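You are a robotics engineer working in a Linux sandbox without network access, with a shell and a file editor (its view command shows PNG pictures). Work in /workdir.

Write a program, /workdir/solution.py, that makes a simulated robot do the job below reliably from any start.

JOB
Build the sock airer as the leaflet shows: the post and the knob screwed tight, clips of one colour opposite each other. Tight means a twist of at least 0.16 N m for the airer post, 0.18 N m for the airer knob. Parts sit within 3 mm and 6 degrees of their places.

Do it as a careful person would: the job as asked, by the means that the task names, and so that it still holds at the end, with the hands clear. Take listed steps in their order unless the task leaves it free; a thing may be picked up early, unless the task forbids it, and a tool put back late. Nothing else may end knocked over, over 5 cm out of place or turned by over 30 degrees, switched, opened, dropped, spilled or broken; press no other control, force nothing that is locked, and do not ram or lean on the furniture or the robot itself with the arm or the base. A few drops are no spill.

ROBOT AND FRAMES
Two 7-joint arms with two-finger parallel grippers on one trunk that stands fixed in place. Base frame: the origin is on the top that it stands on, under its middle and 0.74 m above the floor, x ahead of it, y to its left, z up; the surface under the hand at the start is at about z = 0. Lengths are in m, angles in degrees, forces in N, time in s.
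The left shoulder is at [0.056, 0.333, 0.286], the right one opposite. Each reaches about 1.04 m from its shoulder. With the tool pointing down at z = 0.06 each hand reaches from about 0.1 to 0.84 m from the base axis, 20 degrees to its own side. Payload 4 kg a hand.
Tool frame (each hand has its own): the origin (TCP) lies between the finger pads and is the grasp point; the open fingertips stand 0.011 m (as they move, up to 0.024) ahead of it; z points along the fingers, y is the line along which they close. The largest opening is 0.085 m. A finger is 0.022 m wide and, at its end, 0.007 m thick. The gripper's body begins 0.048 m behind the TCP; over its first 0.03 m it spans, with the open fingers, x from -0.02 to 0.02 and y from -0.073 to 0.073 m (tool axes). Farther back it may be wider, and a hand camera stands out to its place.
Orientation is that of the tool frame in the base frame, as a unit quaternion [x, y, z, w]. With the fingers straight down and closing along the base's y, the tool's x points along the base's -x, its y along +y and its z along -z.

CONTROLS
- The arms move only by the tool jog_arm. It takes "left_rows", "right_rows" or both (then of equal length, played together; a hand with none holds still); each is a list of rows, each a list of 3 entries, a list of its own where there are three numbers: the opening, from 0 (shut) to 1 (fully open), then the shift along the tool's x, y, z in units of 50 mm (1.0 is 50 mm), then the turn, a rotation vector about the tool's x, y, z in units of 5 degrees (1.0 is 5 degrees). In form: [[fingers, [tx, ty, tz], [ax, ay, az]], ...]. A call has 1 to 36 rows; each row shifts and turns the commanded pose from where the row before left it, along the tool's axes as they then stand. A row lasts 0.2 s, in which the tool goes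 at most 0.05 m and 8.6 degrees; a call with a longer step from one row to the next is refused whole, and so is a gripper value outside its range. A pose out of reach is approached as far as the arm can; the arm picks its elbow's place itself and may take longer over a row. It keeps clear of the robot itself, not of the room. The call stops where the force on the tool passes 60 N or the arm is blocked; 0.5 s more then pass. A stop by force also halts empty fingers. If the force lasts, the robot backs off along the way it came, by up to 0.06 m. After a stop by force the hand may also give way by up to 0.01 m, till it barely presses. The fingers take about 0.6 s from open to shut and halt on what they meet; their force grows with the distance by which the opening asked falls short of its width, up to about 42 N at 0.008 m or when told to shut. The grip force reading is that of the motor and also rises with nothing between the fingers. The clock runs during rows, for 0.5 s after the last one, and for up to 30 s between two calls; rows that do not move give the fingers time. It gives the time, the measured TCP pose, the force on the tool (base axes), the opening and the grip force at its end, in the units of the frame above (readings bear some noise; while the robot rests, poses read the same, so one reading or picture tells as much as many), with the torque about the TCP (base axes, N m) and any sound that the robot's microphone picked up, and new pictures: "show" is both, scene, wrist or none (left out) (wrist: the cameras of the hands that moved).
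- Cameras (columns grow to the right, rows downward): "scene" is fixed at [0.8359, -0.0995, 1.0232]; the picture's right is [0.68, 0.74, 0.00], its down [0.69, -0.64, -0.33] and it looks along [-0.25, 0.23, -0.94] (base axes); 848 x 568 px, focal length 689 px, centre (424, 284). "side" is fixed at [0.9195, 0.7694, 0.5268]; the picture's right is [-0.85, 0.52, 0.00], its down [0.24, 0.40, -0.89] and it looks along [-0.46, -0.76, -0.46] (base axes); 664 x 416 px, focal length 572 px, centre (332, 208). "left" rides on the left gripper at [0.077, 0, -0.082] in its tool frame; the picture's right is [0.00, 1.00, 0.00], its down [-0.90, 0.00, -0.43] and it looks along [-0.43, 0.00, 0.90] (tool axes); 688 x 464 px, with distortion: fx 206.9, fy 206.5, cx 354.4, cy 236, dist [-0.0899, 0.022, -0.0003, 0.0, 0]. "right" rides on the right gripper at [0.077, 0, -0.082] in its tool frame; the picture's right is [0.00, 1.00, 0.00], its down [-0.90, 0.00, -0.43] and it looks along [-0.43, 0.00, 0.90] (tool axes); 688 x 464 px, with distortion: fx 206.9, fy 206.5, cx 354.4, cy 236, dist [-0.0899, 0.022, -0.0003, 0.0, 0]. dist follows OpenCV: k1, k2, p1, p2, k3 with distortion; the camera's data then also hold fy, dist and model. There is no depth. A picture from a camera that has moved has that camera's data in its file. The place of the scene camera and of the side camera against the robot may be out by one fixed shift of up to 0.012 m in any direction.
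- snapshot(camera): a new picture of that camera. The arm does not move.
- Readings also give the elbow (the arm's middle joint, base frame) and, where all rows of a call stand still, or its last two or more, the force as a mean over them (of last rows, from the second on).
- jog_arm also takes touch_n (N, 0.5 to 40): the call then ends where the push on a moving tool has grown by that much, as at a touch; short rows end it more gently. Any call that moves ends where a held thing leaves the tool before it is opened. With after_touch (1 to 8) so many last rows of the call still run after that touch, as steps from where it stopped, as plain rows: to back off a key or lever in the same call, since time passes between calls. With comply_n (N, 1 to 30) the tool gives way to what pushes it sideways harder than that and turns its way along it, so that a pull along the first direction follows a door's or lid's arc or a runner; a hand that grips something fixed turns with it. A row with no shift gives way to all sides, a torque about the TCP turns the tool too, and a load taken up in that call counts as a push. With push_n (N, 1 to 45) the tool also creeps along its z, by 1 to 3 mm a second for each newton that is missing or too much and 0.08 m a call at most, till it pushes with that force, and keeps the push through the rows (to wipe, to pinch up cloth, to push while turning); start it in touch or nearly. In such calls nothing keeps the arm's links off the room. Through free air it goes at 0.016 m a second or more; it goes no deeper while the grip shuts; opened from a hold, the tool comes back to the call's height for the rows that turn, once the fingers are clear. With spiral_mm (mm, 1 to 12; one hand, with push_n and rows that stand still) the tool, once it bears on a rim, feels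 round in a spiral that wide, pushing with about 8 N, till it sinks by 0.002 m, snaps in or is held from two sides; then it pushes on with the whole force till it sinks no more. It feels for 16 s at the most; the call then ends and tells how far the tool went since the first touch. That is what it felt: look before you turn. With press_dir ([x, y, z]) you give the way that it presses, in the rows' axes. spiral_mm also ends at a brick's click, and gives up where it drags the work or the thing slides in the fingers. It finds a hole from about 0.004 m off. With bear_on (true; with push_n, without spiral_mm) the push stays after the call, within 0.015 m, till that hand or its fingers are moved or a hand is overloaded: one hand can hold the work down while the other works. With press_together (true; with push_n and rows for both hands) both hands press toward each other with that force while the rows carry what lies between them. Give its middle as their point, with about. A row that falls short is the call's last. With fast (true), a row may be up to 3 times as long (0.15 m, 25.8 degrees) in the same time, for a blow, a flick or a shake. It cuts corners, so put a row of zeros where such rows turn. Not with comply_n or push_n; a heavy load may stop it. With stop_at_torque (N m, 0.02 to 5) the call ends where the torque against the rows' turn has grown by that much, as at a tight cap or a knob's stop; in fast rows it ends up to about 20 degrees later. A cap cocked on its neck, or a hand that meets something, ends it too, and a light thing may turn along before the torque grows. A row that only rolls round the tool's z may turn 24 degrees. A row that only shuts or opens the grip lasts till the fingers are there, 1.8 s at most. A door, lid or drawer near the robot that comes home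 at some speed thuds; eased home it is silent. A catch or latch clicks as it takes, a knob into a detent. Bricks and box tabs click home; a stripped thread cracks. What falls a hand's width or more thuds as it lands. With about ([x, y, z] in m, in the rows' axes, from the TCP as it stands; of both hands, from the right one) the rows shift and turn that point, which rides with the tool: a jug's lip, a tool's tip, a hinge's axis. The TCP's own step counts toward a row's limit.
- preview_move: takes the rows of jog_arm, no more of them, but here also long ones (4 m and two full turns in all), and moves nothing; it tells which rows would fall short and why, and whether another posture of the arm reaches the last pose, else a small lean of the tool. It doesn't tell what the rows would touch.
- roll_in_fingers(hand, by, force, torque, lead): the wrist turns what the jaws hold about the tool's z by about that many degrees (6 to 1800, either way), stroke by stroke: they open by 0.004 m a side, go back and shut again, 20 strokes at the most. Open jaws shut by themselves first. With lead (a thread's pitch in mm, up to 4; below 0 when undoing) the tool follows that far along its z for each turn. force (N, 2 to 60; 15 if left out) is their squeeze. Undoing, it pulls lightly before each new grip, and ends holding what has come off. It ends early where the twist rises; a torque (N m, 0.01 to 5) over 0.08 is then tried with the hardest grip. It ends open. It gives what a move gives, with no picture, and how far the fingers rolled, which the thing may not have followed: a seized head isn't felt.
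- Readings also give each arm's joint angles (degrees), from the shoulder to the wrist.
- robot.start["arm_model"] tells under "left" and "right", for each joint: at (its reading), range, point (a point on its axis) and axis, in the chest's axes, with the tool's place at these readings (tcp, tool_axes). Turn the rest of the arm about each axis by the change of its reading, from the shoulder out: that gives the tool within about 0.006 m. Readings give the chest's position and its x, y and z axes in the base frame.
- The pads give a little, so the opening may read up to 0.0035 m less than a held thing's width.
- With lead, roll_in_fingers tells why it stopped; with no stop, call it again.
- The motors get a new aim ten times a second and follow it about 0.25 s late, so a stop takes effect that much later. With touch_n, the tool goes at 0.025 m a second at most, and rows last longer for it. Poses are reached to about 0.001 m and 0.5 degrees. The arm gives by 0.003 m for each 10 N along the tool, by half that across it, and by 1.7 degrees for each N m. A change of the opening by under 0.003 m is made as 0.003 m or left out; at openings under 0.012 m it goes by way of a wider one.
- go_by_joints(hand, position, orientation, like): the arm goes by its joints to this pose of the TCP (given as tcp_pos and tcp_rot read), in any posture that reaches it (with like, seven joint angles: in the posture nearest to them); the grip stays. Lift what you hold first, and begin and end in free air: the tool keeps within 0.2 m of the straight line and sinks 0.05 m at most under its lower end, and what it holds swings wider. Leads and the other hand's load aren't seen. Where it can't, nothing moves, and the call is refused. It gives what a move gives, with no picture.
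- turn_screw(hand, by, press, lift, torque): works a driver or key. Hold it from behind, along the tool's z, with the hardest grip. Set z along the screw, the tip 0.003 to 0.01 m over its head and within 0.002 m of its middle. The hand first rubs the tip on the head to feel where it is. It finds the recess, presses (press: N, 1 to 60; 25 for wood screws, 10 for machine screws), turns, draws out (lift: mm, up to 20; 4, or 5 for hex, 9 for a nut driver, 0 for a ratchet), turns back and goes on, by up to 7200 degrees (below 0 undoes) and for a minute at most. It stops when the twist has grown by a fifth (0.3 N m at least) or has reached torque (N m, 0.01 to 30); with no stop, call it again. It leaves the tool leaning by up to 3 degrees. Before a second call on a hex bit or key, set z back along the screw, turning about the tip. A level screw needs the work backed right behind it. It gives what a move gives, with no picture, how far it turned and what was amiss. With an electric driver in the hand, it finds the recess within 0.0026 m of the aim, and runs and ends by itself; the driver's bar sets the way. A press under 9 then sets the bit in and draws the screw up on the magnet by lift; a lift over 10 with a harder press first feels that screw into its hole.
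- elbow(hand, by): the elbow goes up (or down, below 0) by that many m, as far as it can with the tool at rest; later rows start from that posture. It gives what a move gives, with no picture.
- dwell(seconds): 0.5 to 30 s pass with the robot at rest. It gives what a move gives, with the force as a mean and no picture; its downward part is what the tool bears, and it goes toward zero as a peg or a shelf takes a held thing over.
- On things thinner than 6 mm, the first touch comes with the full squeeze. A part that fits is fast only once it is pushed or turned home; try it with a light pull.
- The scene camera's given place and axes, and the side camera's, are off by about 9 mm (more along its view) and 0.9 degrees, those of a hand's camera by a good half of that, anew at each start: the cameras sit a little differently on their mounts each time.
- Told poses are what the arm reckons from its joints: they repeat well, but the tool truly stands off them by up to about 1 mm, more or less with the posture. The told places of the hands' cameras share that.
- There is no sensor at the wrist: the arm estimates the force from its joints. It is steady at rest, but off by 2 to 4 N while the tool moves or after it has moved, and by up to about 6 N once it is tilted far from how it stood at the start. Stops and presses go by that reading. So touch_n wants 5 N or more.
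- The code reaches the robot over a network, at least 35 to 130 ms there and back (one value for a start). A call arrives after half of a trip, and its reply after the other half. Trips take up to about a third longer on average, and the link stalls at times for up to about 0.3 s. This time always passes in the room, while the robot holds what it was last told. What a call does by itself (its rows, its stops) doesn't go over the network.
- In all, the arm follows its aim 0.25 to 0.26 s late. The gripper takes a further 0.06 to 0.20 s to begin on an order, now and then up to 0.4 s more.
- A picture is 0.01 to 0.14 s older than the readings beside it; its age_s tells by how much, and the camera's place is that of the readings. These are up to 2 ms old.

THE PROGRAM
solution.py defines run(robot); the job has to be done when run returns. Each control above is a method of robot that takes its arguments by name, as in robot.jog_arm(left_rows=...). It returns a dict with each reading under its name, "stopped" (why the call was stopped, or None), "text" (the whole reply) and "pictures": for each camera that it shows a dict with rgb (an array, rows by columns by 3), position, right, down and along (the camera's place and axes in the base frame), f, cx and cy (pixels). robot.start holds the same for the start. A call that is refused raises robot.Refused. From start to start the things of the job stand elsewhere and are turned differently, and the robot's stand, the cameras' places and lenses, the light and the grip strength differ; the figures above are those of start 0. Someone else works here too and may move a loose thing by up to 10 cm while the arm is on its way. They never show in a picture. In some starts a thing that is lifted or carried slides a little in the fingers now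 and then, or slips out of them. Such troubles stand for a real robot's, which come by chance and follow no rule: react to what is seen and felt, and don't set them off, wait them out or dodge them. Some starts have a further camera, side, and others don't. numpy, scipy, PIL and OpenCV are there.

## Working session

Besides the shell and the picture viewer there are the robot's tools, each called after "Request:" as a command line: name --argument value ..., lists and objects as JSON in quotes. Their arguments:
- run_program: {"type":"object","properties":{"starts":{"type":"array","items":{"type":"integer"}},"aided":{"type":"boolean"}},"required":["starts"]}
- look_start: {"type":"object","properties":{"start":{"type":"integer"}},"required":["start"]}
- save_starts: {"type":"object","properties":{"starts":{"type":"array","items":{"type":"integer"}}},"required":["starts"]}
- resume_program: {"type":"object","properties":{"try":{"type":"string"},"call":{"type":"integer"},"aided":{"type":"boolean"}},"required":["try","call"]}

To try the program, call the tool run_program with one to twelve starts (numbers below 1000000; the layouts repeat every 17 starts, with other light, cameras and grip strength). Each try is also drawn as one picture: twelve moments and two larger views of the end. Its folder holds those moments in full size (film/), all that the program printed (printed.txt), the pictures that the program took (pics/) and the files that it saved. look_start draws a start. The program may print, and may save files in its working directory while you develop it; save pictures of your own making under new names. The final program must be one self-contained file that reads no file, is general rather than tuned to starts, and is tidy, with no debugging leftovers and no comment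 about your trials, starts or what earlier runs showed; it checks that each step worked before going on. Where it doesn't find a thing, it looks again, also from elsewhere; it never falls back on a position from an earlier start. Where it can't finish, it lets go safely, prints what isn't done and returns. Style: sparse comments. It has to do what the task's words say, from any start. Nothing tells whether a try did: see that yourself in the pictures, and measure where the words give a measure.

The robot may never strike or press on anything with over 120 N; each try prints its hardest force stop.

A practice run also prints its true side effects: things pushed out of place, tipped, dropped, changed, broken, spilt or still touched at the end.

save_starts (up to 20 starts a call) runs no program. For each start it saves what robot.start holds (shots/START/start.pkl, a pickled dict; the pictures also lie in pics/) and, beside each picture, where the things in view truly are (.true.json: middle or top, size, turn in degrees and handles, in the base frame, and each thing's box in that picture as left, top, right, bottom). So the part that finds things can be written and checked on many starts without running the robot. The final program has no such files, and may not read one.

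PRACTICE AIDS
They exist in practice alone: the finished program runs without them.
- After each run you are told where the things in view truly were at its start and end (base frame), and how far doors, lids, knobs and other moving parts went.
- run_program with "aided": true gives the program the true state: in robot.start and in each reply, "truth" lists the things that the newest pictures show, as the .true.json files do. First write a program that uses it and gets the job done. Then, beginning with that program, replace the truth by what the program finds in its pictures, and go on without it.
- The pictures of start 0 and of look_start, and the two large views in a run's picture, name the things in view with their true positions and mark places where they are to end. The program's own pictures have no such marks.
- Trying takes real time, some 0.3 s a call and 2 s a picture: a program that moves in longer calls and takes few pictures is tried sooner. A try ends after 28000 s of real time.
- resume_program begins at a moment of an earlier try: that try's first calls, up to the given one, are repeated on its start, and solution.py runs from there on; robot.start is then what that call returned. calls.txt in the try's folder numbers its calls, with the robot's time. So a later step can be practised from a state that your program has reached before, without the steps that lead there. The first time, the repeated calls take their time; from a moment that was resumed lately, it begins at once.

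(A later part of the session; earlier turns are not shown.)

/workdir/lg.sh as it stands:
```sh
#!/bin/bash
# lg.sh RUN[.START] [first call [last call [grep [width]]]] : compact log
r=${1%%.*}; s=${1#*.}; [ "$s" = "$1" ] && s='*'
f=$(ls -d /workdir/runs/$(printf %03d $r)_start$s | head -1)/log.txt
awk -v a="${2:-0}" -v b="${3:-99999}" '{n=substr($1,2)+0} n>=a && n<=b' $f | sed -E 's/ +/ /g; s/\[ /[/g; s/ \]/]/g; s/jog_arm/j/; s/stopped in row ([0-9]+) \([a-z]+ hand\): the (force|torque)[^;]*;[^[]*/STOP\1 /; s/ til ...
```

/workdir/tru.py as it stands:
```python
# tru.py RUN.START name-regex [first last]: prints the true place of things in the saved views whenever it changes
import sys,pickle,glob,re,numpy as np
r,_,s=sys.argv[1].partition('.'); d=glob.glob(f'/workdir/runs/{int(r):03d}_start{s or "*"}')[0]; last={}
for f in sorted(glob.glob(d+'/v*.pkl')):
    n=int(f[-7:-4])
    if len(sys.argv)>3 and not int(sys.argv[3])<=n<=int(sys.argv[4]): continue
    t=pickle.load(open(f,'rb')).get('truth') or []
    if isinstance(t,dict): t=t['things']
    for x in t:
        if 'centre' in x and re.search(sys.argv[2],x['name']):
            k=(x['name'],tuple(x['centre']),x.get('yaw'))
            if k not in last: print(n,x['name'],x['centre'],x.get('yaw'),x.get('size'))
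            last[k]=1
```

Request:
run_program --starts '[34,22,23,26,27,45,29,31,33,24,47,37]' --aided true

```text
start 34: the program ran to its end; ended at 249 s after 190 calls; force stops 0; side effects: none; picture: runs/033_start34/film.png
truly, at the start (base frame, m): airer foot middle [0.487, 0.071, 0.021], turned 154.0 degrees; airer hub middle [0.474, -0.193, 0.014], turned -112.0 degrees; airer arm middle [0.599, 0.263, 0.07], turned 86.0 degrees; orange sock clip middle [0.607, 0.364, 0.047], turned 86.0 degrees; airer arm middle [0.543, 0.267, 0.07], turned 86.0 degrees; blue sock clip middle [0.495, 0.372, 0.047], turned 86.0 degrees; airer arm middle [0.488, 0.271, 0.07], turned 86.0 degrees; orange sock clip middle [0.551, 0.368, 0.047], turned 86.0 degrees; airer arm middle [0.432, 0.275, 0.07], turned 86.0 degrees; blue sock clip middle [0.439, 0.376, 0.047], turned 86.0 degrees; lock disc middle [0.584, -0.175, 0.009], turned 90.0 degrees; airer post middle [0.521, -0.313, 0.019], turned 11.0 degrees; airer knob middle [0.584, -0.275, 0.023], turned 90.0 degrees; sock airer leaflet middle [0.223, -0.043, 0.133], turned 94.0 degrees; airer arm tray middle [0.518, 0.31, 0.037], turned 86.0 degrees; airer post tray middle [0.524, -0.225, 0.009], turned 90.0 degrees
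truly, at the end (base frame, m): airer foot middle [0.487, 0.071, 0.021], turned 154.0 degrees; airer hub middle [0.474, -0.193, 0.014], turned -112.0 degrees; airer arm middle [0.599, 0.263, 0.07], turned 86.0 degrees; orange sock clip middle [0.607, 0.364, 0.047], turned 86.0 degrees; airer arm middle [0.543, 0.267, 0.07], turned 86.0 degrees; blue sock clip middle [0.495, 0.372, 0.047], turned 86.0 degrees; airer arm middle [0.487, 0.272, 0.07], turned 86.0 degrees; orange sock clip middle [0.551, 0.368, 0.047], turned 86.0 degrees; airer arm middle [0.432, 0.275, 0.07], turned 86.0 degrees; blue sock clip middle [0.439, 0.376, 0.047], turned 86.0 degrees; lock disc middle [0.584, -0.175, 0.009], turned 90.0 degrees; airer post middle [0.492, 0.159, 0.055], turned -59.0 degrees; airer knob middle [0.584, -0.275, 0.023], turned 90.0 degrees; airer post tray middle [0.524, -0.225, 0.009], turned 90.0 degrees; airer arm tray middle [0.518, 0.31, 0.037], turned 86.0 degrees; blue pyjama top middle [0.496, 0.829, 0.035], its own corners (two of the hem, then the upper outer ends) [[0.472, 0.889, 0.001], [0.519, 0.838, 0.001], [0.485, 0.723, 0.001], [0.457, 0.804, 0.001]], the middle of its top edge [0.475, 0.813, 0.077], 17% lying open
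[76 t114 p17] NOTE TROUBLE the part does not sit in its place
[106 t156 p23] NOTE TROUBLE the post is nowhere to be seen
[127 t179 p29] NOTE TROUBLE the post is nowhere to be seen
[148 t203 p35] NOTE TROUBLE the post is nowhere to be seen
[169 t226 p41] NOTE TROUBLE the post is nowhere to be seen
[190 t249 p47] NOTE TROUBLE the post is nowhere to be seen
[190 t249 p47] FAIL Trouble('the post is nowhere to be seen') ['File "/workdir/dev.py", line 73, in main', '29015424/e_job.py", line 449, in persist', '9015424/e_job.py", line 343, in set_post', 'n/29015424/e_job.py", line 289, in mount', '015424/e_job.py", line 153, in take_post', 'zen/29015424/e_job.py", line 51, in find']
[190 t249 p47] FAIL Trouble('the post is

start 22: the program ran to its end; ended at 1836 s after 1083 calls; force stops 0; side effects: none; picture: runs/033_start22/film.png
truly, at the start (base frame, m): airer foot middle [0.516, 0.008, 0.021], turned 156.0 degrees; airer hub middle [0.478, -0.19, 0.014], turned -162.0 degrees; airer arm middle [0.608, 0.284, 0.07], turned 90.0 degrees; orange sock clip middle [0.608, 0.385, 0.047], turned 90.0 degrees; airer arm middle [0.552, 0.284, 0.07], turned 90.0 degrees; blue sock clip middle [0.496, 0.385, 0.047], turned 90.0 degrees; airer arm middle [0.496, 0.284, 0.07], turned 90.0 degrees; orange sock clip middle [0.552, 0.385, 0.047], turned 90.0 degrees; airer arm middle [0.44, 0.284, 0.07], turned 90.0 degrees; blue sock clip middle [0.44, 0.385, 0.047], turned 90.0 degrees; lock disc middle [0.601, -0.202, 0.009], turned 103.0 degrees; airer post middle [0.491, -0.322, 0.019], turned 18.0 degrees; airer knob middle [0.602, -0.272, 0.023], turned 94.0 degrees; airer arm tray middle [0.524, 0.325, 0.037], turned 90.0 degrees; airer post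 tray middle [0.538, -0.227, 0.009], turned 94.0 degrees; sock airer leaflet middle [0.201, 0.05, 0.133], turned 92.0 degrees
truly, at the end (base frame, m): airer foot middle [0.515, 0.009, 0.021], turned 155.0 degrees; airer hub middle [0.515, 0.009, 0.128], turned -134.0 degrees; airer arm middle [0.56, 0.055, 0.134], turned 45.0 degrees; orange sock clip middle [0.608, 0.385, 0.047], turned 90.0 degrees; airer arm middle [0.56, -0.037, 0.134], turned -46.0 degrees; blue sock clip middle [0.496, 0.385, 0.047], turned 90.0 degrees; airer arm middle [0.469, -0.036, 0.134], turned -136.0 degrees; orange sock clip middle [0.552, 0.385, 0.047], turned 90.0 degrees; airer arm middle [0.469, 0.054, 0.134], turned 135.0 degrees; blue sock clip middle [0.44, 0.385, 0.047], turned 90.0 degrees; lock disc middle [0.516, 0.008, 0.153], turned 167.0 degrees; airer post middle [0.515, 0.009, 0.1], turned -21.0 degrees; airer knob middle [0.515, 0.009, 0.177], turned 146.0 degrees; sock airer leaflet middle [0.201, 0.05, 0.133], turned 92.0 degrees; airer arm tray middle [0.524, 0.325, 0.037], turned 90.0 degrees; airer post tray middle [0.538, -0.227, 0.009], turned 94.0 degrees
[287 t513 p58] NOTE TROUBLE an arm is nowhere to be seen
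[533 t978 p86] NOTE TROUBLE the arms do not stay in line
[643 t1150 p90] NOTE TROUBLE the arms do not stay in line
[753 t1321 p94] NOTE TROUBLE the arms do not stay in line
[863 t1492 p98] NOTE TROUBLE the arms do not stay in line
[973 t1664 p102] NOTE TROUBLE the arms do not stay in line
[1083 t1836 p106] NOTE TROUBLE the arms do not stay in line
[1083 t1836 p106] FAIL Trouble('the arms do not stay in line') ['File "/workdir/dev.py", line 73, in main', '29015424/e_job.py", line 449, in persist', '15424/e_job.py", line 410, in align_arms']
[1083 t1836 p106] FAIL Trouble('the arms

start 23: the program ran to its end; ended at 1099 s after 588 calls; force stops 0; side effects: none; picture: runs/033_start23/film.png
truly, at the start (base frame, m): airer foot middle [0.508, 0.057, 0.021], turned 172.0 degrees; airer hub middle [0.508, -0.162, 0.014], turned -18.0 degrees; airer arm middle [0.604, 0.273, 0.07], turned 87.0 degrees; orange sock clip middle [0.61, 0.374, 0.047], turned 87.0 degrees; airer arm middle [0.548, 0.276, 0.07], turned 87.0 degrees; blue sock clip middle [0.498, 0.38, 0.047], turned 87.0 degrees; airer arm middle [0.492, 0.279, 0.07], turned 87.0 degrees; orange sock clip middle [0.554, 0.377, 0.047], turned 87.0 degrees; airer arm middle [0.436, 0.282, 0.07], turned 87.0 degrees; blue sock clip middle [0.442, 0.383, 0.047], turned 87.0 degrees; lock disc middle [0.603, -0.178, 0.009], turned -31.0 degrees; airer post middle [0.497, -0.245, 0.019], turned -15.0 degrees; airer knob middle [0.584, -0.275, 0.023], turned 90.0 degrees; sock airer leaflet middle [0.246, -0.022, 0.133], turned 84.0 degrees; airer arm tray middle [0.522, 0.319, 0.037], turned 87.0 degrees; airer post tray middle [0.524, -0.225, 0.009], turned 90.0 degrees
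truly, at the end (base frame, m): airer foot middle [0.509, 0.06, 0.021], turned 145.0 degrees; airer hub middle [0.509, 0.06, 0.128], turned -10.0 degrees; airer arm middle [0.499, -0.003, 0.134], turned -99.0 degrees; orange sock clip middle [0.493, -0.042, 0.121], turned 75.0 degrees; airer arm middle [0.446, 0.07, 0.134], turned 171.0 degrees; blue sock clip middle [0.61, 0.041, 0.121], turned 82.0 degrees; airer arm middle [0.52, 0.124, 0.134], turned 80.0 degrees; orange sock clip middle [0.526, 0.162, 0.121], turned 95.0 degrees; airer arm middle [0.573, 0.048, 0.134], turned -11.0 degrees; blue sock clip middle [0.408, 0.076, 0.121], turned 79.0 degrees; lock disc middle [0.51, 0.06, 0.153], turned 10.0 degrees; airer post middle [0.509, 0.06, 0.1], turned -104.0 degrees; airer knob middle [0.509, 0.06, 0.177], turned 89.0 degrees; airer arm tray middle [0.522, 0.319, 0.037], turned 87.0 degrees; airer post tray middle [0.524, -0.225, 0.009], turned 90.0 degrees; thread tape reel middle [0.138, -0.507, 0.023], turned 90.0 degrees

[588 t1099 p114]     jog_arm l 2  [449.8

start 26: the program ran to its end; ended at 1167 s after 658 calls; force stops 0; side effects: none; picture: runs/033_start26/film.png
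truly, at the start (base frame, m): airer foot middle [0.497, -0.007, 0.021], turned -103.0 degrees; airer hub middle [0.491, -0.275, 0.014], turned -162.0 degrees; airer arm middle [0.614, 0.187, 0.07], turned 87.0 degrees; orange sock clip middle [0.619, 0.288, 0.047], turned 87.0 degrees; airer arm middle [0.558, 0.19, 0.07], turned 87.0 degrees; blue sock clip middle [0.507, 0.294, 0.047], turned 87.0 degrees; airer arm middle [0.502, 0.193, 0.07], turned 87.0 degrees; orange sock clip middle [0.563, 0.291, 0.047], turned 87.0 degrees; airer arm middle [0.446, 0.196, 0.07], turned 87.0 degrees; blue sock clip middle [0.452, 0.297, 0.047], turned 87.0 degrees; lock disc middle [0.599, -0.288, 0.009], turned -104.0 degrees; airer post middle [0.501, -0.341, 0.019], turned -18.0 degrees; airer knob middle [0.584, -0.375, 0.023], turned 90.0 degrees; airer arm tray middle [0.532, 0.233, 0.037], turned 87.0 degrees; sock airer leaflet middle [0.266, -0.136, 0.133], turned 90.0 degrees; airer post tray middle [0.524, -0.325, 0.009], turned 90.0 degrees
truly, at the end (base frame, m): airer foot middle [0.497, -0.007, 0.021], turned -103.0 degrees; airer hub middle [0.497, -0.008, 0.128], turned -166.0 degrees; airer arm middle [0.434, -0.023, 0.134], turned -166.0 degrees; orange sock clip middle [0.52, -0.108, 0.121], turned 75.0 degrees; airer arm middle [0.511, -0.071, 0.134], turned -78.0 degrees; blue sock clip middle [0.598, 0.015, 0.121], turned 89.0 degrees; airer arm middle [0.482, 0.055, 0.134], turned 103.0 degrees; orange sock clip middle [0.473, 0.093, 0.121], turned 92.0 degrees; airer arm middle [0.56, 0.007, 0.134], turned 12.0 degrees; blue sock clip middle [0.397, -0.033, 0.121], turned 74.0 degrees; lock disc middle [0.497, -0.007, 0.153], turned -120.0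 degrees; airer post middle [0.497, -0.007, 0.1], turned -62.0 degrees; airer knob middle [0.497, -0.007, 0.177], turned 107.0 degrees; airer post tray middle [0.524, -0.325, 0.009], turned 90.0 degrees; blue pyjama top middle [0.496, 0.729, 0.035], its own corners (two of the hem, then the upper outer ends) [[0.472, 0.789, 0.001], [0.519, 0.738, 0.001], [0.485, 0.623, 0.001], [0.457, 0.704, 0.001]], the middle of its top edge [0.475, 0.713, 0.077], 17% lying open; airer arm tray middle [0.533, 0.233, 0.037], turned 87.0 degrees

[658 t1167 p113]     jog_arm l 2  [449.8

start 27: the program ran to its end; ended at 1079 s after 576 calls; force stops 0; side effects: none; picture: runs/033_start27/film.png
truly, at the start (base frame, m): airer foot middle [0.508, 0.032, 0.021], turned -63.0 degrees; airer hub middle [0.476, -0.198, 0.014], turned -166.0 degrees; airer arm middle [0.619, 0.283, 0.07], turned 96.0 degrees; orange sock clip middle [0.608, 0.384, 0.047], turned 96.0 degrees; airer arm middle [0.563, 0.278, 0.07], turned 96.0 degrees; blue sock clip middle [0.497, 0.372, 0.047], turned 96.0 degrees; airer arm middle [0.507, 0.272, 0.07], turned 96.0 degrees; orange sock clip middle [0.552, 0.378, 0.047], turned 96.0 degrees; airer arm middle [0.452, 0.266, 0.07], turned 96.0 degrees; blue sock clip middle [0.441, 0.366, 0.047], turned 96.0 degrees; lock disc middle [0.598, -0.179, 0.009], turned 93.0 degrees; airer post middle [0.494, -0.264, 0.019], turned 93.0 degrees; airer knob middle [0.604, -0.279, 0.023], turned 93.0 degrees; sock airer leaflet middle [0.238, -0.064, 0.133], turned 91.0 degrees; airer arm tray middle [0.531, 0.316, 0.037], turned 96.0 degrees; airer post tray middle [0.541, -0.232, 0.009], turned 93.0 degrees
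truly, at the end (base frame, m): airer foot middle [0.507, 0.031, 0.021], turned -80.0 degrees; airer hub middle [0.507, 0.031, 0.128], turned 178.0 degrees; airer arm middle [0.504, -0.034, 0.134], turned -92.0 degrees; orange sock clip middle [0.511, 0.134, 0.121], turned 104.0 degrees; airer arm middle [0.442, 0.033, 0.134], turned 178.0 degrees; blue sock clip middle [0.609, 0.026, 0.121], turned 99.0 degrees; airer arm middle [0.51, 0.095, 0.134], turned 87.0 degrees; orange sock clip middle [0.503, -0.073, 0.121], turned 87.0 degrees; airer arm middle [0.571, 0.028, 0.134], turned -3.0 degrees; blue sock clip middle [0.403, 0.035, 0.121], turned 89.0 degrees; lock disc middle [0.507, 0.031, 0.153], turned 52.0 degrees; airer post middle [0.507, 0.031, 0.1], turned -54.0 degrees; airer knob middle [0.507, 0.031, 0.177], turned 95.0 degrees; airer arm tray middle [0.529, 0.314, 0.037], turned 97.0 degrees; airer post tray middle [0.541, -0.232, 0.009], turned 93.0 degrees; thread tape reel middle [0.138, -0.507, 0.023], turned 90.0 degrees

[576 t1079 p109]     jog_arm l 2  [450.1

start 45: the program ran to its end; ended at 724 s after 383 calls; force stops 0; side effects: sa arm0 is still touched; picture: runs/033_start45/film.png
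truly, at the start (base frame, m): airer foot middle [0.507, -0.031, 0.021], turned -9.0 degrees; airer hub middle [0.493, -0.303, 0.014], turned -3.0 degrees; airer arm middle [0.608, 0.184, 0.07], turned 90.0 degrees; orange sock clip middle [0.608, 0.285, 0.047], turned 90.0 degrees; airer arm middle [0.552, 0.184, 0.07], turned 90.0 degrees; blue sock clip middle [0.496, 0.285, 0.047], turned 90.0 degrees; airer arm middle [0.496, 0.184, 0.07], turned 90.0 degrees; orange sock clip middle [0.552, 0.285, 0.047], turned 90.0 degrees; airer arm middle [0.44, 0.184, 0.07], turned 90.0 degrees; blue sock clip middle [0.44, 0.285, 0.047], turned 90.0 degrees; lock disc middle [0.592, -0.281, 0.009], turned 93.0 degrees; airer post middle [0.447, -0.367, 0.019], turned 64.0 degrees; airer knob middle [0.597, -0.381, 0.023], turned 93.0 degrees; airer arm tray middle [0.524, 0.225, 0.037], turned 90.0 degrees; sock airer leaflet middle [0.217, -0.048, 0.133], turned 86.0 degrees; airer post tray middle [0.535, -0.334, 0.009], turned 93.0 degrees
truly, at the end (base frame, m): airer foot middle [0.509, -0.032, 0.021], turned -16.0 degrees; airer hub middle [0.51, -0.032, 0.129], turned -2.0 degrees; airer arm middle [0.51, 0.033, 0.161], turned 90.0 degrees; orange sock clip middle [0.608, 0.285, 0.047], turned 90.0 degrees; airer arm middle [0.552, 0.184, 0.07], turned 90.0 degrees; blue sock clip middle [0.496, 0.285, 0.047], turned 90.0 degrees; airer arm middle [0.512, 0.033, 0.133], turned 88.0 degrees; orange sock clip middle [0.552, 0.285, 0.047], turned 90.0 degrees; airer arm middle [0.574, -0.034, 0.132], turned -3.0 degrees; blue sock clip middle [0.44, 0.285, 0.047], turned 90.0 degrees; lock disc middle [0.592, -0.281, 0.009], turned 93.0 degrees; airer post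 middle [0.509, -0.032, 0.1], turned -66.0 degrees; airer knob middle [0.597, -0.381, 0.023], turned 93.0 degrees; airer arm tray middle [0.524, 0.225, 0.037], turned 90.0 degrees; sock airer leaflet middle [0.217, -0.048, 0.133], turned 86.0 degrees; airer post tray middle [0.535, -0.334, 0.009], turned 93.0 degrees
[238 t438 p46] NOTE TROUBLE the part does not sit in its place
[283 t516 p54] NOTE TROUBLE the left hand does not get where it should
[308 t568 p58] NOTE TROUBLE the left hand does not get where it should
[333 t620 p62] NOTE TROUBLE the left hand does not get where it should
[358 t672 p66] NOTE TROUBLE the left hand does not get where it should
[383 t724 p70] NOTE TROUBLE the left hand does not get where it should
[383 t724 p70] FAIL Trouble('the left hand does not get where it should') ['File "/workdir/dev.py", line 73, in main', '29015424/e_job.py", line 449, in persist', '29015424/e_job.py", line 360, in set_arm', 'n/29015424/e_job.py", line 290, in mount', '/29015424/e_job.py", line 282, in set_in', 'n/29015424/c_hand.py", line 119, in move']
[383 t724 p70] FAIL Trouble('the left ha

start 29: the program ran to its end; ended at 1139 s after 604 calls; force stops 0; side effects: none; picture: runs/033_start29/film.png
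truly, at the start (base frame, m): airer foot middle [0.482, 0.066, 0.021], turned -65.0 degrees; airer hub middle [0.481, -0.137, 0.014], turned 91.0 degrees; airer arm middle [0.606, 0.31, 0.07], turned 90.0 degrees; orange sock clip middle [0.606, 0.411, 0.047], turned 90.0 degrees; airer arm middle [0.55, 0.31, 0.07], turned 90.0 degrees; blue sock clip middle [0.494, 0.411, 0.047], turned 90.0 degrees; airer arm middle [0.494, 0.31, 0.07], turned 90.0 degrees; orange sock clip middle [0.55, 0.411, 0.047], turned 90.0 degrees; airer arm middle [0.438, 0.31, 0.07], turned 90.0 degrees; blue sock clip middle [0.438, 0.411, 0.047], turned 90.0 degrees; lock disc middle [0.575, -0.134, 0.009], turned 56.0 degrees; airer post middle [0.512, -0.243, 0.019], turned 11.0 degrees; airer knob middle [0.6, -0.211, 0.019], turned 34.0 degrees; airer arm tray middle [0.522, 0.351, 0.037], turned 90.0 degrees; sock airer leaflet middle [0.222, -0.007, 0.133], turned 73.0 degrees; airer post tray middle [0.542, -0.186, 0.009], turned 91.0 degrees
truly, at the end (base frame, m): airer foot middle [0.487, 0.067, 0.021], turned -87.0 degrees; airer hub middle [0.488, 0.067, 0.128], turned 83.0 degrees; airer arm middle [0.48, 0.002, 0.134], turned -97.0 degrees; orange sock clip middle [0.475, -0.035, 0.121], turned 78.0 degrees; airer arm middle [0.424, 0.075, 0.134], turned 173.0 degrees; blue sock clip middle [0.385, 0.079, 0.121], turned 83.0 degrees; airer arm middle [0.496, 0.131, 0.134], turned 83.0 degrees; orange sock clip middle [0.5, 0.169, 0.121], turned 99.0 degrees; airer arm middle [0.552, 0.06, 0.134], turned -7.0 degrees; blue sock clip middle [0.59, 0.055, 0.121], turned 93.0 degrees; lock disc middle [0.488, 0.066, 0.153], turned 69.0 degrees; airer post middle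 [0.487, 0.067, 0.1], turned -81.0 degrees; airer knob middle [0.487, 0.067, 0.177], turned -140.0 degrees; airer arm tray middle [0.521, 0.351, 0.037], turned 90.0 degrees; thread tape reel middle [0.138, -0.457, 0.023], turned 90.0 degrees; thread tape reel middle [0.14, -0.46, 0.008], turned 90.0 degrees
[75 t123 p17] NOTE TROUBLE the part does not go in
[604 t1139 p117]     jog_arm l 2  [452.1

start 31: the program ran to its end; ended at 289 s after 216 calls; force stops 0; side effects: sa post on the floor; picture: runs/033_start31/film.png
truly, at the start (base frame, m): airer foot middle [0.474, -0.12, 0.021], turned 176.0 degrees; airer hub middle [0.464, -0.325, 0.014], turned 90.0 degrees; airer arm middle [0.62, 0.141, 0.07], turned 96.0 degrees; orange sock clip middle [0.609, 0.242, 0.047], turned 96.0 degrees; airer arm middle [0.565, 0.135, 0.07], turned 96.0 degrees; blue sock clip middle [0.498, 0.229, 0.047], turned 96.0 degrees; airer arm middle [0.509, 0.129, 0.07], turned 96.0 degrees; orange sock clip middle [0.553, 0.236, 0.047], turned 96.0 degrees; airer arm middle [0.453, 0.123, 0.07], turned 96.0 degrees; blue sock clip middle [0.442, 0.223, 0.047], turned 96.0 degrees; lock disc middle [0.559, -0.325, 0.009], turned -30.0 degrees; airer post middle [0.481, -0.43, 0.019], turned 11.0 degrees; airer knob middle [0.583, -0.439, 0.019], turned 82.0 degrees; airer arm tray middle [0.532, 0.173, 0.037], turned 96.0 degrees; sock airer leaflet middle [0.232, -0.061, 0.133], turned 100.0 degrees; airer post tray middle [0.524, -0.375, 0.009], turned 90.0 degrees
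truly, at the end (base frame, m): airer foot middle [0.474, -0.12, 0.021], turned 176.0 degrees; airer hub middle [0.464, -0.325, 0.014], turned 90.0 degrees; airer arm middle [0.62, 0.141, 0.07], turned 96.0 degrees; orange sock clip middle [0.609, 0.242, 0.047], turned 96.0 degrees; airer arm middle [0.565, 0.135, 0.07], turned 96.0 degrees; blue sock clip middle [0.498, 0.229, 0.047], turned 96.0 degrees; airer arm middle [0.509, 0.129, 0.07], turned 96.0 degrees; orange sock clip middle [0.553, 0.236, 0.047], turned 96.0 degrees; airer arm middle [0.453, 0.123, 0.07], turned 96.0 degrees; blue sock clip middle [0.442, 0.223, 0.047], turned 96.0 degrees; lock disc middle [0.559, -0.325, 0.009], turned -30.0 degrees; airer post middle [1.042, -0.058, -0.725], turned 73.0 degrees; airer knob middle [0.586, -0.439, 0.019], turned -7.0 degrees; sock airer leaflet middle [0.232, -0.061, 0.133], turned 100.0 degrees; airer post tray middle [0.524, -0.375, 0.009], turned 90.0 degrees; airer arm tray middle [0.532, 0.173, 0.037], turned 96.0 degrees
[63 t90 p14] NOTE TROUBLE the airer is not where it was
[73 t114 p14] NOTE TROUBLE the part has left the right hand
[96 t139 p20] NOTE TROUBLE the post is nowhere to be seen
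[117 t161 p26] NOTE TROUBLE the post is nowhere to be seen
[138 t183 p32] NOTE TROUBLE the post is nowhere to be seen
[151 t202 p34] NOTE TROUBLE the fingers did not close on the part
[164 t219 p35] NOTE TROUBLE the fingers did not close on the part
[177 t236 p36] NOTE TROUBLE the fingers did not close on the part
[190 t254 p37] NOTE TROUBLE the fingers did not close on the part
[203 t271 p38] NOTE TROUBLE the fingers did not close on the part
[216 t289 p39] NOTE TROUBLE the fingers did not close on the part
[216 t289 p39] FAIL Trouble('the fingers did not close on the part') ['File "/workdir/dev.py", line 73, in main', '29015424/e_job.py", line 449, in persist', '15424/e_job.py", line 349, in screw_post', '9015424/e_job.py", line 306, in run_down', 'n/29015424/e_job.py", line 131, in grasp']
[216 t289 p39] FAIL Trouble('the fingers

start 33: the program ran to its end; ended at 1058 s after 575 calls; force stops 0; side effects: none; picture: runs/033_start33/film.png
truly, at the start (base frame, m): airer foot middle [0.49, 0.07, 0.021], turned -45.0 degrees; airer hub middle [0.445, -0.15, 0.014], turned 41.0 degrees; airer arm middle [0.603, 0.318, 0.07], turned 87.0 degrees; orange sock clip middle [0.608, 0.419, 0.047], turned 87.0 degrees; airer arm middle [0.547, 0.321, 0.07], turned 87.0 degrees; blue sock clip middle [0.496, 0.425, 0.047], turned 87.0 degrees; airer arm middle [0.491, 0.324, 0.07], turned 87.0 degrees; orange sock clip middle [0.552, 0.422, 0.047], turned 87.0 degrees; airer arm middle [0.435, 0.327, 0.07], turned 87.0 degrees; blue sock clip middle [0.44, 0.428, 0.047], turned 87.0 degrees; lock disc middle [0.584, -0.125, 0.009], turned 90.0 degrees; airer post middle [0.472, -0.244, 0.019], turned 4.0 degrees; airer knob middle [0.579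, -0.212, 0.019], turned -101.0 degrees; airer arm tray middle [0.521, 0.364, 0.037], turned 87.0 degrees; airer post tray middle [0.524, -0.175, 0.009], turned 90.0 degrees
truly, at the end (base frame, m): airer foot middle [0.491, 0.071, 0.021], turned -55.0 degrees; airer hub middle [0.491, 0.071, 0.128], turned 8.0 degrees; airer arm middle [0.5, 0.007, 0.134], turned -82.0 degrees; orange sock clip middle [0.506, -0.031, 0.121], turned 76.0 degrees; airer arm middle [0.427, 0.062, 0.134], turned -172.0 degrees; blue sock clip middle [0.593, 0.086, 0.121], turned 91.0 degrees; airer arm middle [0.482, 0.135, 0.134], turned 98.0 degrees; orange sock clip middle [0.476, 0.174, 0.121], turned 95.0 degrees; airer arm middle [0.555, 0.08, 0.134], turned 8.0 degrees; blue sock clip middle [0.388, 0.056, 0.121], turned 76.0 degrees; lock disc middle [0.49, 0.071, 0.153], turned 108.0 degrees; airer post middle [0.491, 0.071, 0.1], turned -91.0 degrees; airer knob middle [0.491, 0.071, 0.177], turned -115.0 degrees; airer arm tray middle [0.521, 0.364, 0.037], turned 87.0 degrees; thread tape reel middle [0.138, -0.457, 0.023], turned 90.0 degrees; thread tape reel middle [0.14, -0.46, 0.008], turned 90.0 degrees
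[58 t83 p13] NOTE TROUBLE the airer is not where it was
[575 t1058 p112]     jog_arm l 2  [450.8

start 24: the program ran to its end; ended at 670 s after 361 calls; force stops 0; side effects: sa arm1 is still touched; picture: runs/033_start24/film.png
truly, at the start (base frame, m): airer foot middle [0.488, 0.015, 0.021], turned 64.0 degrees; airer hub middle [0.481, -0.253, 0.014], turned 66.0 degrees; airer arm middle [0.593, 0.223, 0.07], turned 80.0 degrees; orange sock clip middle [0.61, 0.323, 0.047], turned 80.0 degrees; airer arm middle [0.538, 0.232, 0.07], turned 80.0 degrees; blue sock clip middle [0.5, 0.342, 0.047], turned 80.0 degrees; airer arm middle [0.483, 0.242, 0.07], turned 80.0 degrees; orange sock clip middle [0.555, 0.332, 0.047], turned 80.0 degrees; airer arm middle [0.428, 0.251, 0.07], turned 80.0 degrees; blue sock clip middle [0.445, 0.351, 0.047], turned 80.0 degrees; lock disc middle [0.597, -0.243, 0.009], turned 96.0 degrees; airer post middle [0.449, -0.325, 0.076], turned 90.0 degrees; airer knob middle [0.577, -0.301, 0.019], turned 101.0 degrees; airer arm tray middle [0.518, 0.278, 0.037], turned 80.0 degrees; sock airer leaflet middle [0.205, -0.011, 0.133], turned 78.0 degrees; airer post tray middle [0.524, -0.275, 0.009], turned 90.0 degrees
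truly, at the end (base frame, m): airer foot middle [0.487, 0.015, 0.021], turned 62.0 degrees; airer hub middle [0.487, 0.014, 0.128], turned 82.0 degrees; airer arm middle [0.593, 0.223, 0.07], turned 80.0 degrees; orange sock clip middle [0.61, 0.323, 0.047], turned 80.0 degrees; airer arm middle [0.498, 0.078, 0.162], turned 84.0 degrees; blue sock clip middle [0.5, 0.342, 0.047], turned 80.0 degrees; airer arm middle [0.497, 0.078, 0.134], turned 82.0 degrees; orange sock clip middle [0.555, 0.332, 0.047], turned 80.0 degrees; airer arm middle [0.551, 0.005, 0.132], turned -8.0 degrees; blue sock clip middle [0.445, 0.351, 0.047], turned 80.0 degrees; lock disc middle [0.597, -0.243, 0.009], turned 96.0 degrees; airer post middle [0.487, 0.015, 0.1], turned 134.0 degrees; airer knob middle [0.574, -0.302, 0.019], turned -169.0 degrees; airer arm tray middle [0.517, 0.278, 0.037], turned 80.0 degrees; sock airer leaflet middle [0.205, -0.011, 0.133], turned 78.0 degrees; airer post tray middle [0.524, -0.275, 0.009], turned 90.0 degrees
[222 t401 p46] NOTE TROUBLE the part does not sit in its place
[267 t478 p54] NOTE TROUBLE the left hand does not get where it should
[290 t524 p58] NOTE TROUBLE the left hand does not get where it should
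[313 t570 p62] NOTE TROUBLE the left hand does not get where it should
[336 t616 p66] NOTE TROUBLE the left hand does not get where it should
[361 t670 p70] NOTE TROUBLE the left hand does not get where it should
[361 t670 p70] FAIL Trouble('the left hand does not get where it should') ['File "/workdir/dev.py", line 73, in main', '29015424/e_job.py", line 449, in persist', '29015424/e_job.py", line 360, in set_arm', 'n/29015424/e_job.py", line 290, in mount', '/29015424/e_job.py", line 282, in set_in', 'n/29015424/c_hand.py", line 119, in move']
[361 t670 p70] FAIL Trouble('the left ha

start 47: the program ran to its end; ended at 1162 s after 646 calls; force stops 0; side effects: none; picture: runs/033_start47/film.png
truly, at the start (base frame, m): airer foot middle [0.528, -0.095, 0.021], turned 163.0 degrees; airer hub middle [0.499, -0.369, 0.014], turned -84.0 degrees; airer arm middle [0.621, 0.138, 0.07], turned 99.0 degrees; orange sock clip middle [0.606, 0.238, 0.047], turned 99.0 degrees; airer arm middle [0.566, 0.13, 0.07], turned 99.0 degrees; blue sock clip middle [0.495, 0.222, 0.047], turned 99.0 degrees; airer arm middle [0.511, 0.121, 0.07], turned 99.0 degrees; orange sock clip middle [0.551, 0.23, 0.047], turned 99.0 degrees; airer arm middle [0.455, 0.113, 0.07], turned 99.0 degrees; blue sock clip middle [0.44, 0.213, 0.047], turned 99.0 degrees; lock disc middle [0.586, -0.329, 0.009], turned 98.0 degrees; airer post middle [0.554, -0.462, 0.019], turned 3.0 degrees; airer knob middle [0.6, -0.428, 0.023], turned 98.0 degrees; airer arm tray middle [0.532, 0.166, 0.037], turned 99.0 degrees; airer post tray middle [0.534, -0.388, 0.009], turned 98.0 degrees; sock airer leaflet middle [0.223, 0.0, 0.133], turned 93.0 degrees
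truly, at the end (base frame, m): airer foot middle [0.53, -0.096, 0.021], turned 138.0 degrees; airer hub middle [0.53, -0.096, 0.128], turned -104.0 degrees; airer arm middle [0.467, -0.081, 0.134], turned 166.0 degrees; orange sock clip middle [0.555, 0.004, 0.121], turned 96.0 degrees; airer arm middle [0.515, -0.159, 0.134], turned -104.0 degrees; blue sock clip middle [0.43, -0.071, 0.121], turned 82.0 degrees; airer arm middle [0.546, -0.033, 0.134], turned 76.0 degrees; orange sock clip middle [0.505, -0.197, 0.121], turned 140.0 degrees; airer arm middle [0.593, -0.111, 0.134], turned -14.0 degrees; blue sock clip middle [0.631, -0.121, 0.121], turned 152.0 degrees; lock disc middle [0.53, -0.096, 0.153], turned 61.0 degrees; airer post middle [0.53, -0.096, 0.1], turned -106.0 degrees; airer knob middle [0.53, -0.096, 0.177], turned 88.0 degrees; blue pyjama top middle [0.496, 0.679, 0.035], its own corners (two of the hem, then the upper outer ends) [[0.472, 0.739, 0.001], [0.519, 0.688, 0.001], [0.485, 0.573, 0.001], [0.457, 0.654, 0.001]], the middle of its top edge [0.474, 0.663, 0.077], 17% lying open; airer post tray middle [0.534, -0.388, 0.009], turned 98.0 degrees; airer arm tray middle [0.532, 0.167, 0.037], turned 99.0 degrees
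[211 t405 p41] NOTE TROUBLE the part does not sit in its place
[601 t1115 p114] NOTE TROUBLE one of the orange clips is not in its eye
[610 t1125 p116] NOTE TROUBLE one of the orange clips is not in its eye
[619 t1134 p118] NOTE TROUBLE one of the orange clips is not in its eye
[628 t1143 p120] NOTE TROUBLE one of the orange clips is not in its eye
[637 t1153 p122] NOTE TROUBLE one of the orange clips is not in its eye
[646 t1162 p124] NOTE TROUBLE one of the orange clips is not in its eye
[646 t1162 p124] FAIL Trouble('one of the orange clips is not in its eye') ['File "/workdir/dev.py", line 73, in main', '29015424/e_job.py", line 449, in persist', '/29015424/e_job.py", line 427, in finish']
[646 t1162 p124] FAIL Trouble('one of th

start 37: the program ran to its end; ended at 744 s after 412 calls; force stops 0; side effects: sa arm0 is still touched; picture: runs/033_start37/film.png
truly, at the start (base frame, m): airer foot middle [0.469, -0.014, 0.021], turned -152.0 degrees; airer hub middle [0.467, -0.287, 0.014], turned 117.0 degrees; airer arm middle [0.608, 0.184, 0.07], turned 90.0 degrees; orange sock clip middle [0.608, 0.285, 0.047], turned 90.0 degrees; airer arm middle [0.552, 0.184, 0.07], turned 90.0 degrees; blue sock clip middle [0.496, 0.285, 0.047], turned 90.0 degrees; airer arm middle [0.496, 0.184, 0.07], turned 90.0 degrees; orange sock clip middle [0.552, 0.285, 0.047], turned 90.0 degrees; airer arm middle [0.44, 0.184, 0.07], turned 90.0 degrees; blue sock clip middle [0.44, 0.285, 0.047], turned 90.0 degrees; lock disc middle [0.597, -0.267, 0.009], turned 175.0 degrees; airer post middle [0.48, -0.404, 0.019], turned 156.0 degrees; airer knob middle [0.595, -0.35, 0.019], turned -124.0 degrees; airer arm tray middle [0.524, 0.225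, 0.037], turned 90.0 degrees; sock airer leaflet middle [0.216, 0.008, 0.133], turned 83.0 degrees; airer post tray middle [0.526, -0.326, 0.009], turned 83.0 degrees
truly, at the end (base frame, m): airer foot middle [0.469, -0.014, 0.021], turned -152.0 degrees; airer hub middle [0.469, -0.014, 0.129], turned 176.0 degrees; airer arm middle [0.475, 0.052, 0.161], turned 87.0 degrees; orange sock clip middle [0.608, 0.285, 0.047], turned 90.0 degrees; airer arm middle [0.552, 0.184, 0.07], turned 90.0 degrees; blue sock clip middle [0.496, 0.285, 0.047], turned 90.0 degrees; airer arm middle [0.474, 0.051, 0.132], turned 86.0 degrees; orange sock clip middle [0.552, 0.285, 0.047], turned 90.0 degrees; airer arm middle [0.534, -0.018, 0.133], turned -4.0 degrees; blue sock clip middle [0.44, 0.285, 0.047], turned 90.0 degrees; lock disc middle [0.597, -0.267, 0.009], turned 175.0 degrees; airer post middle [0.469, -0.014, 0.1], turned -71.0 degrees; airer knob middle [0.598, -0.352, 0.019], turned -33.0 degrees; airer arm tray middle [0.524, 0.225, 0.037], turned 90.0 degrees; sock airer leaflet middle [0.216, 0.008, 0.133], turned 83.0 degrees; airer post tray middle [0.526, -0.326, 0.009], turned 83.0 degrees
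[60 t83 p13] NOTE TROUBLE the airer is not where it was
[73 t100 p15] NOTE TROUBLE the airer is not where it was
[218 t398 p42] NOTE TROUBLE the part does not sit in its place
[267 t460 p52] NOTE TROUBLE the part does not sit in its place
[312 t537 p60] NOTE TROUBLE the left hand does not get where it should
[337 t589 p64] NOTE TROUBLE the left hand does not get where it should
[362 t641 p68] NOTE TROUBLE the left hand does not get where it should
[387 t692 p72] NOTE TROUBLE the left hand does not get where it should
[412 t744 p76] NOTE TROUBLE the left hand does not get where it should
[412 t744 p76] FAIL Trouble('the left hand does not get where it should') ['File "/workdir/dev.py", line 73, in main', '29015424/e_job.py", line 449, in persist', '29015424/e_job.py", line 360, in set_arm', 'n/29015424/e_job.py", line 290, in mount', '/29015424/e_job.py", line 282, in set_in', 'n/29015424/c_hand.py", line 119, in move']
[412 t744 p76] FAIL Trouble('the left ha
```

```bash
cd /workdir; ./lg.sh 33.34 36 77 '.' 190 | grep -v 'fit POST \[[89]\]' | cut -c1-175; python3 tru.py 33.34 'airer post$|foot' 9 18
```

```text
[36 t46 p9] j r 2 [528.8 -256. 236.1] F [-0.3, 0.0, -0.2] Tz -0.16 w 85.10 q [49 39 70 88 -37 79 -66] 
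[37 t47 p9] j r 5 [528. -256.8 106.4] F [-1.5, -0.6, -0.3] Tz -0.21 w 85.10 q [45 48 62 99 -47 63 -58] 
[39 t48 p10] fit POST [10] 0.71 [591.08 -299.64 16.65] tilt 88.46 hd -170.05 d [-1.07 1.14 0.23 1.33 0.98 -0.06]
[40 t50 p10] j r 2 [528.1 -256.7 106.7] F [-1.5, -0.6, -0.3] Tz -0.22 w 28.90 q [45 48 62 99 -47 63 -58] 
[41 t51 p10] j r 2 [528.6 -256.2 110.] F [-1.3, 0.8, -0.5] Tz -0.10 w 28.90 q [45 48 62 99 -47 64 -58] 
[42 t54 p10] j r 13 [542.4 -309.2 109.2] F [-1.5, 0.3, -0.7] Tz -0.21 w 28.90 q [46 50 75 113 -71 59 -109] 
[43 t56 p10] j r 3 [541.9 -308.9 59.9] F [-0.5, -0.4, -0.4] Tz -0.15 w 28.90 q [43 54 69 115 -79 55 -103] 
[45 t57 p11] fit POST [11] 0.60 [591.86 -299.96 16.85] tilt 88.46 hd -170.05 d [-0.23 0.45 -0.71 0. -0. -0.]
[46 t60 p11] j r 10 {'touch_n': 7} [542.4 -308.8 32.] F [-0.2, 0.9, 0.9] Tz -0.04 w 28.90 q [42 58 66 116 -85 54 -99] 
[47 t61 p11] j r 2 [542.3 -308.9 32.] F [-1.7, -0.1, 0.6] Tz -0.12 w 21.80 q [42 58 66 117 -85 53 -99] 
[48 t62 p11] j r 5 [542.1 -308.8 56.9] F [-1.7, 0.3, -1.6] Tz -0.19 w 21.80 q [44 55 69 116 -80 54 -102] 
[49 t64 p11] j r 5 [541.3 -309.4 199.7] F [-2.3, 0.1, -1.7] Tz -0.33 w 21.80 q [52 43 84 107 -58 66 -119] 
[50 t72 p11] j r 36 [541.6 -128.4 200.3] F [-4.8, 1.2, -2.2] Tz -0.89 w 21.80 q [-13 29 -16 126 74 -37 -26] 
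[51 t74 p11] j r 10 [540.2 -82.8 199.2] F [-4.0, 2.2, -0.1] Tz -0.64 w 21.80 q [-12 60 -17 76 129 -85 -47] 
[52 t75 p11] j r 3 [540.9 -83.3 156.3] F [-4.1, 2.3, -1.6] Tz -0.84 w 21.80 q [-12 64 -16 75 129 -83 -43] 
[54 t77 p12] fit POST [12] 0.69 [534.7 -69.1 105.94] tilt 1.08 hd 109.66 d [0.56 0.56 -0.16 0.18 -1.24 -0.]
[54 t77 p12] fit POST [12] 0.70 [534.58 -68.71 105.4] tilt 1.38 hd 109.66 d [0.97 0.55 -0.7 0.2 -1.54 0.]
[54 t77 p12] fit POST [12] 0.69 [534.58 -68.69 105.4] tilt 1.42 hd 109.66 d [0.99 0.54 -0.69 0.2 -1.58 0.]
[54 t77 p12] fit FOOT [12] 0.90 [485.19 71.96 -0.17] hd 0.00 d [-0.47 0.8 -0.17 0. 0. 0.]
[55 t79 p12] j r 8 [490.6 58.8 157.9] F [-5.1, 2.8, -2.3] Tz -0.80 w 21.80 q [0 61 -21 85 121 -68 -42] 
[56 t81 p12] j r 5 [490.2 58.6 111.] F [-3.3, 2.0, -1.1] Tz -0.65 w 21.80 q [0 66 -20 84 121 -66 -38] 
[57 t84 p12] j r 11 {'touch_n': 6} [489.9 59.2 98.4] F [-5.3, 2.9, -0.9] Tz -0.69 w 21.80 q [0 68 -21 83 121 -65 -38] 
[59 t85 p13] fit POST [13] 0.72 [484.04 72.51 47.45] tilt 0.14 hd 109.99 d [0.32 0.05 -0.5 0.01 -0.15 -0.]
[59 t85 p13] fit POST [13] 0.72 [484.03 72.56 47.37] tilt 0.13 hd 109.99 d [0.37 0.05 -0.58 0.01 -0.14 0.]
[59 t85 p13] fit POST [13] 0.72 [484.03 72.56 47.37] tilt 0.13 hd 109.99 d [0.37 0.05 -0.58 0.01 -0.14 0.]
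[59 t85 p13] fit FOOT [13] 0.78 [485.83 71.45 0.04] hd 0.00 d [0.64 -0.51 0.04 0. 0. 0.]
[59 t85 p13] fit FOOT [12, 13] 0.72 [485.63 71.15 0.01] hd 0.00 d [-0.2 -0.3 0.01 0. 0. 0.]
[59 t85 p13] NOTE off [1.82 1.04 0.45 0.12 -0.08 0.28]
[60 t86 p13] j r 2 {'touch_n': 6} [491.7 57.9 98.] F [-2.9, 3.2, -1.9] Tz -0.45 w 21.80 q [0 68 -21 84 121 -65 -37] 
[62 t88 p14] fit POST [14] 0.70 [485.81 71.43 46.69] tilt 0.07 hd 109.52 d [0.02 -0.02 -0.09 -0.01 0.02 -0.]
[62 t88 p14] fit POST [14] 0.70 [485.81 71.43 46.68] tilt 0.07 hd 109.52 d [0.02 -0.02 -0.11 -0.02 0.03 -0.]
[62 t88 p14] fit POST [14] 0.70 [485.81 71.43 46.68] tilt 0.07 hd 109.52 d [0.02 -0.02 -0.11 -0.02 0.03 -0.]
[62 t88 p14] fit FOOT [14] 0.43 [487.09 70.99 0.18] hd 0.00 d [1.46 -0.16 0.18 0. 0. 0.]
[62 t88 p14] fit FOOT [14] 0.51 [484.26 80.26 0.04] hd 0.00 d [-1.37 9.11 0.04 0. 0. 0.]
[62 t88 p14] fit FOOT [12, 14] 0.47 [484.12 80.01 -0.17] hd 0.00 d [-0.14 -0.25 -0.17 0. 0. 0.]
[62 t88 p14] NOTE off [-8.84 1.52 -0.31 0.07 -0. -0.19]
[63 t90 p14] j r 8 {'touch_n': 6} [490.7 66.4 98.5] F [-3.4, 2.0, -1.2] Tz -0.73 w 21.80 q [1 68 -21 83 120 -64 -38] 
[65 t92 p15] fit POST [15] 0.71 [484.88 79.98 47.08] tilt 0.08 hd 109.52 d [-0.02 -0.01 -0.01 -0.01 0.02 -0.]
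[65 t92 p15] fit POST [15] 0.72 [484.88 79.98 47.08] tilt 0.09 hd 109.52 d [-0.02 -0.01 -0.01 -0.01 0.02 -0.]
[65 t92 p15] fit POST [15] 0.72 [484.88 79.98 47.08] tilt 0.09 hd 109.52 d [-0.02 -0.01 -0.01 -0.01 0.02 -0.]
[65 t92 p15] fit FOOT [15] 0.35 [486.76 80.44 -0.14] hd 0.00 d [2.5 0.18 -0.14 0. 0. 0.]
[65 t92 p15] fit FOOT [15] 0.53 [483.99 88.81 0.03] hd 0.00 d [-0.27 8.55 0.03 0. 0. 0.]
[65 t92 p15] fit FOOT [12, 15] 0.32 [482.8 90.61 -0.28] hd 0.00 d [-1.19 1.8 -0.28 0. 0. 0.]
[65 t92 p15] NOTE off [-8.6 2.14 0.08 0.08 0.02 -0.2]
[66 t100 p15] j r 36 {'touch_n': 6} [491.2 74.3 96.] F [-4.0, 2.4, -1.5] Tz -0.80 w 21.80 q [2 68 -21 83 120 -64 -38] 
[67 t101 p15] j r 1 {'touch_n': 6} [491.3 74.2 95.9] F [-4.0, 2.4, -1.5] Tz -0.80 w 21.80 q [2 68 -21 83 120 -64 -38] 
[68 t105 p15] j r 18 {'touch_n': 6} [491.6 73.6 88.9] F [-4.3, 2.6, -1.1] Tz -0.75 w 21.80 q [2 69 -21 82 120 -64 -37] 
[69 t107 p15] j r 9 {'touch_n': 6} [491.8 73.2 79.2] F [-3.6, 2.1, 3.2] Tz -0.55 w 21.80 q [2 70 -21 82 120 -64 -36] 
[71 t108 p16] fit POST [16] 0.65 [485.8 86.63 28.05] tilt 0.10 hd 109.54 d [-0.01 -0.04 -0.06 -0.01 0.05 -0.]
[71 t108 p16] fit POST [16] 0.65 [485.8 86.61 28.] tilt 0.13 hd 109.54 d [-0.02 -0.02 -0.11 -0.01 0.09 -0.]
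[71 t108 p16] fit POST [16] 0.65 [485.8 86.62 28.01] tilt 0.12 hd 109.54 d [-0.01 -0.03 -0.1 -0.01 0.09 -0.]
[71 t108 p16] NOTE depth -4.94 [1.84 -2.14] 0.10
[72 t110 p16] j r 2 [491.6 73.3 78.1] F [-3.8, 3.3, -0.1] Tz -0.42 w 35.50 q [2 70 -21 82 120 -64 -36] 
[73 t111 p16] j r 4 [491.9 73.2 103.1] F [-4.2, 0.9, -0.7] Tz -0.54 w 35.50 q [1 67 -21 83 120 -64 -38] 
[74 t112 p16] j r 2 [492.5 73.4 138.3] F [-3.9, 2.1, -1.3] Tz -0.63 w 35.50 q [2 63 -21 83 120 -66 -41] 
[76 t114 p17] fit POST [17] 0.28 [484.44 88.86 32.47] tilt 1.99 hd 109.54 d [-0.1 -0.43 -0.53 1.7 -1.03 0.01]
[76 t114 p17] NOTE TROUBLE the part does not sit in its place
9 airer foot [0.487, 0.071, 0.021] 154.0 [0.128, 0.128, 0.042]
9 airer post [0.521, -0.313, 0.019] 11.0 [0.03, 0.03, 0.144]
12 airer post [0.536, -0.071, 0.177] -69.0 [0.03, 0.03, 0.144]
13 airer post [0.485, 0.072, 0.119] -69.0 [0.03, 0.03, 0.144]
14 airer post [0.487, 0.071, 0.119] -69.0 [0.03, 0.03, 0.144]
15 airer post [0.486, 0.079, 0.119] -69.0 [0.03, 0.03, 0.144]
16 airer post [0.487, 0.086, 0.1] -69.0 [0.03, 0.03, 0.144]
17 airer post [0.492, 0.159, 0.055] -59.0 [0.03, 0.03, 0.144]
```

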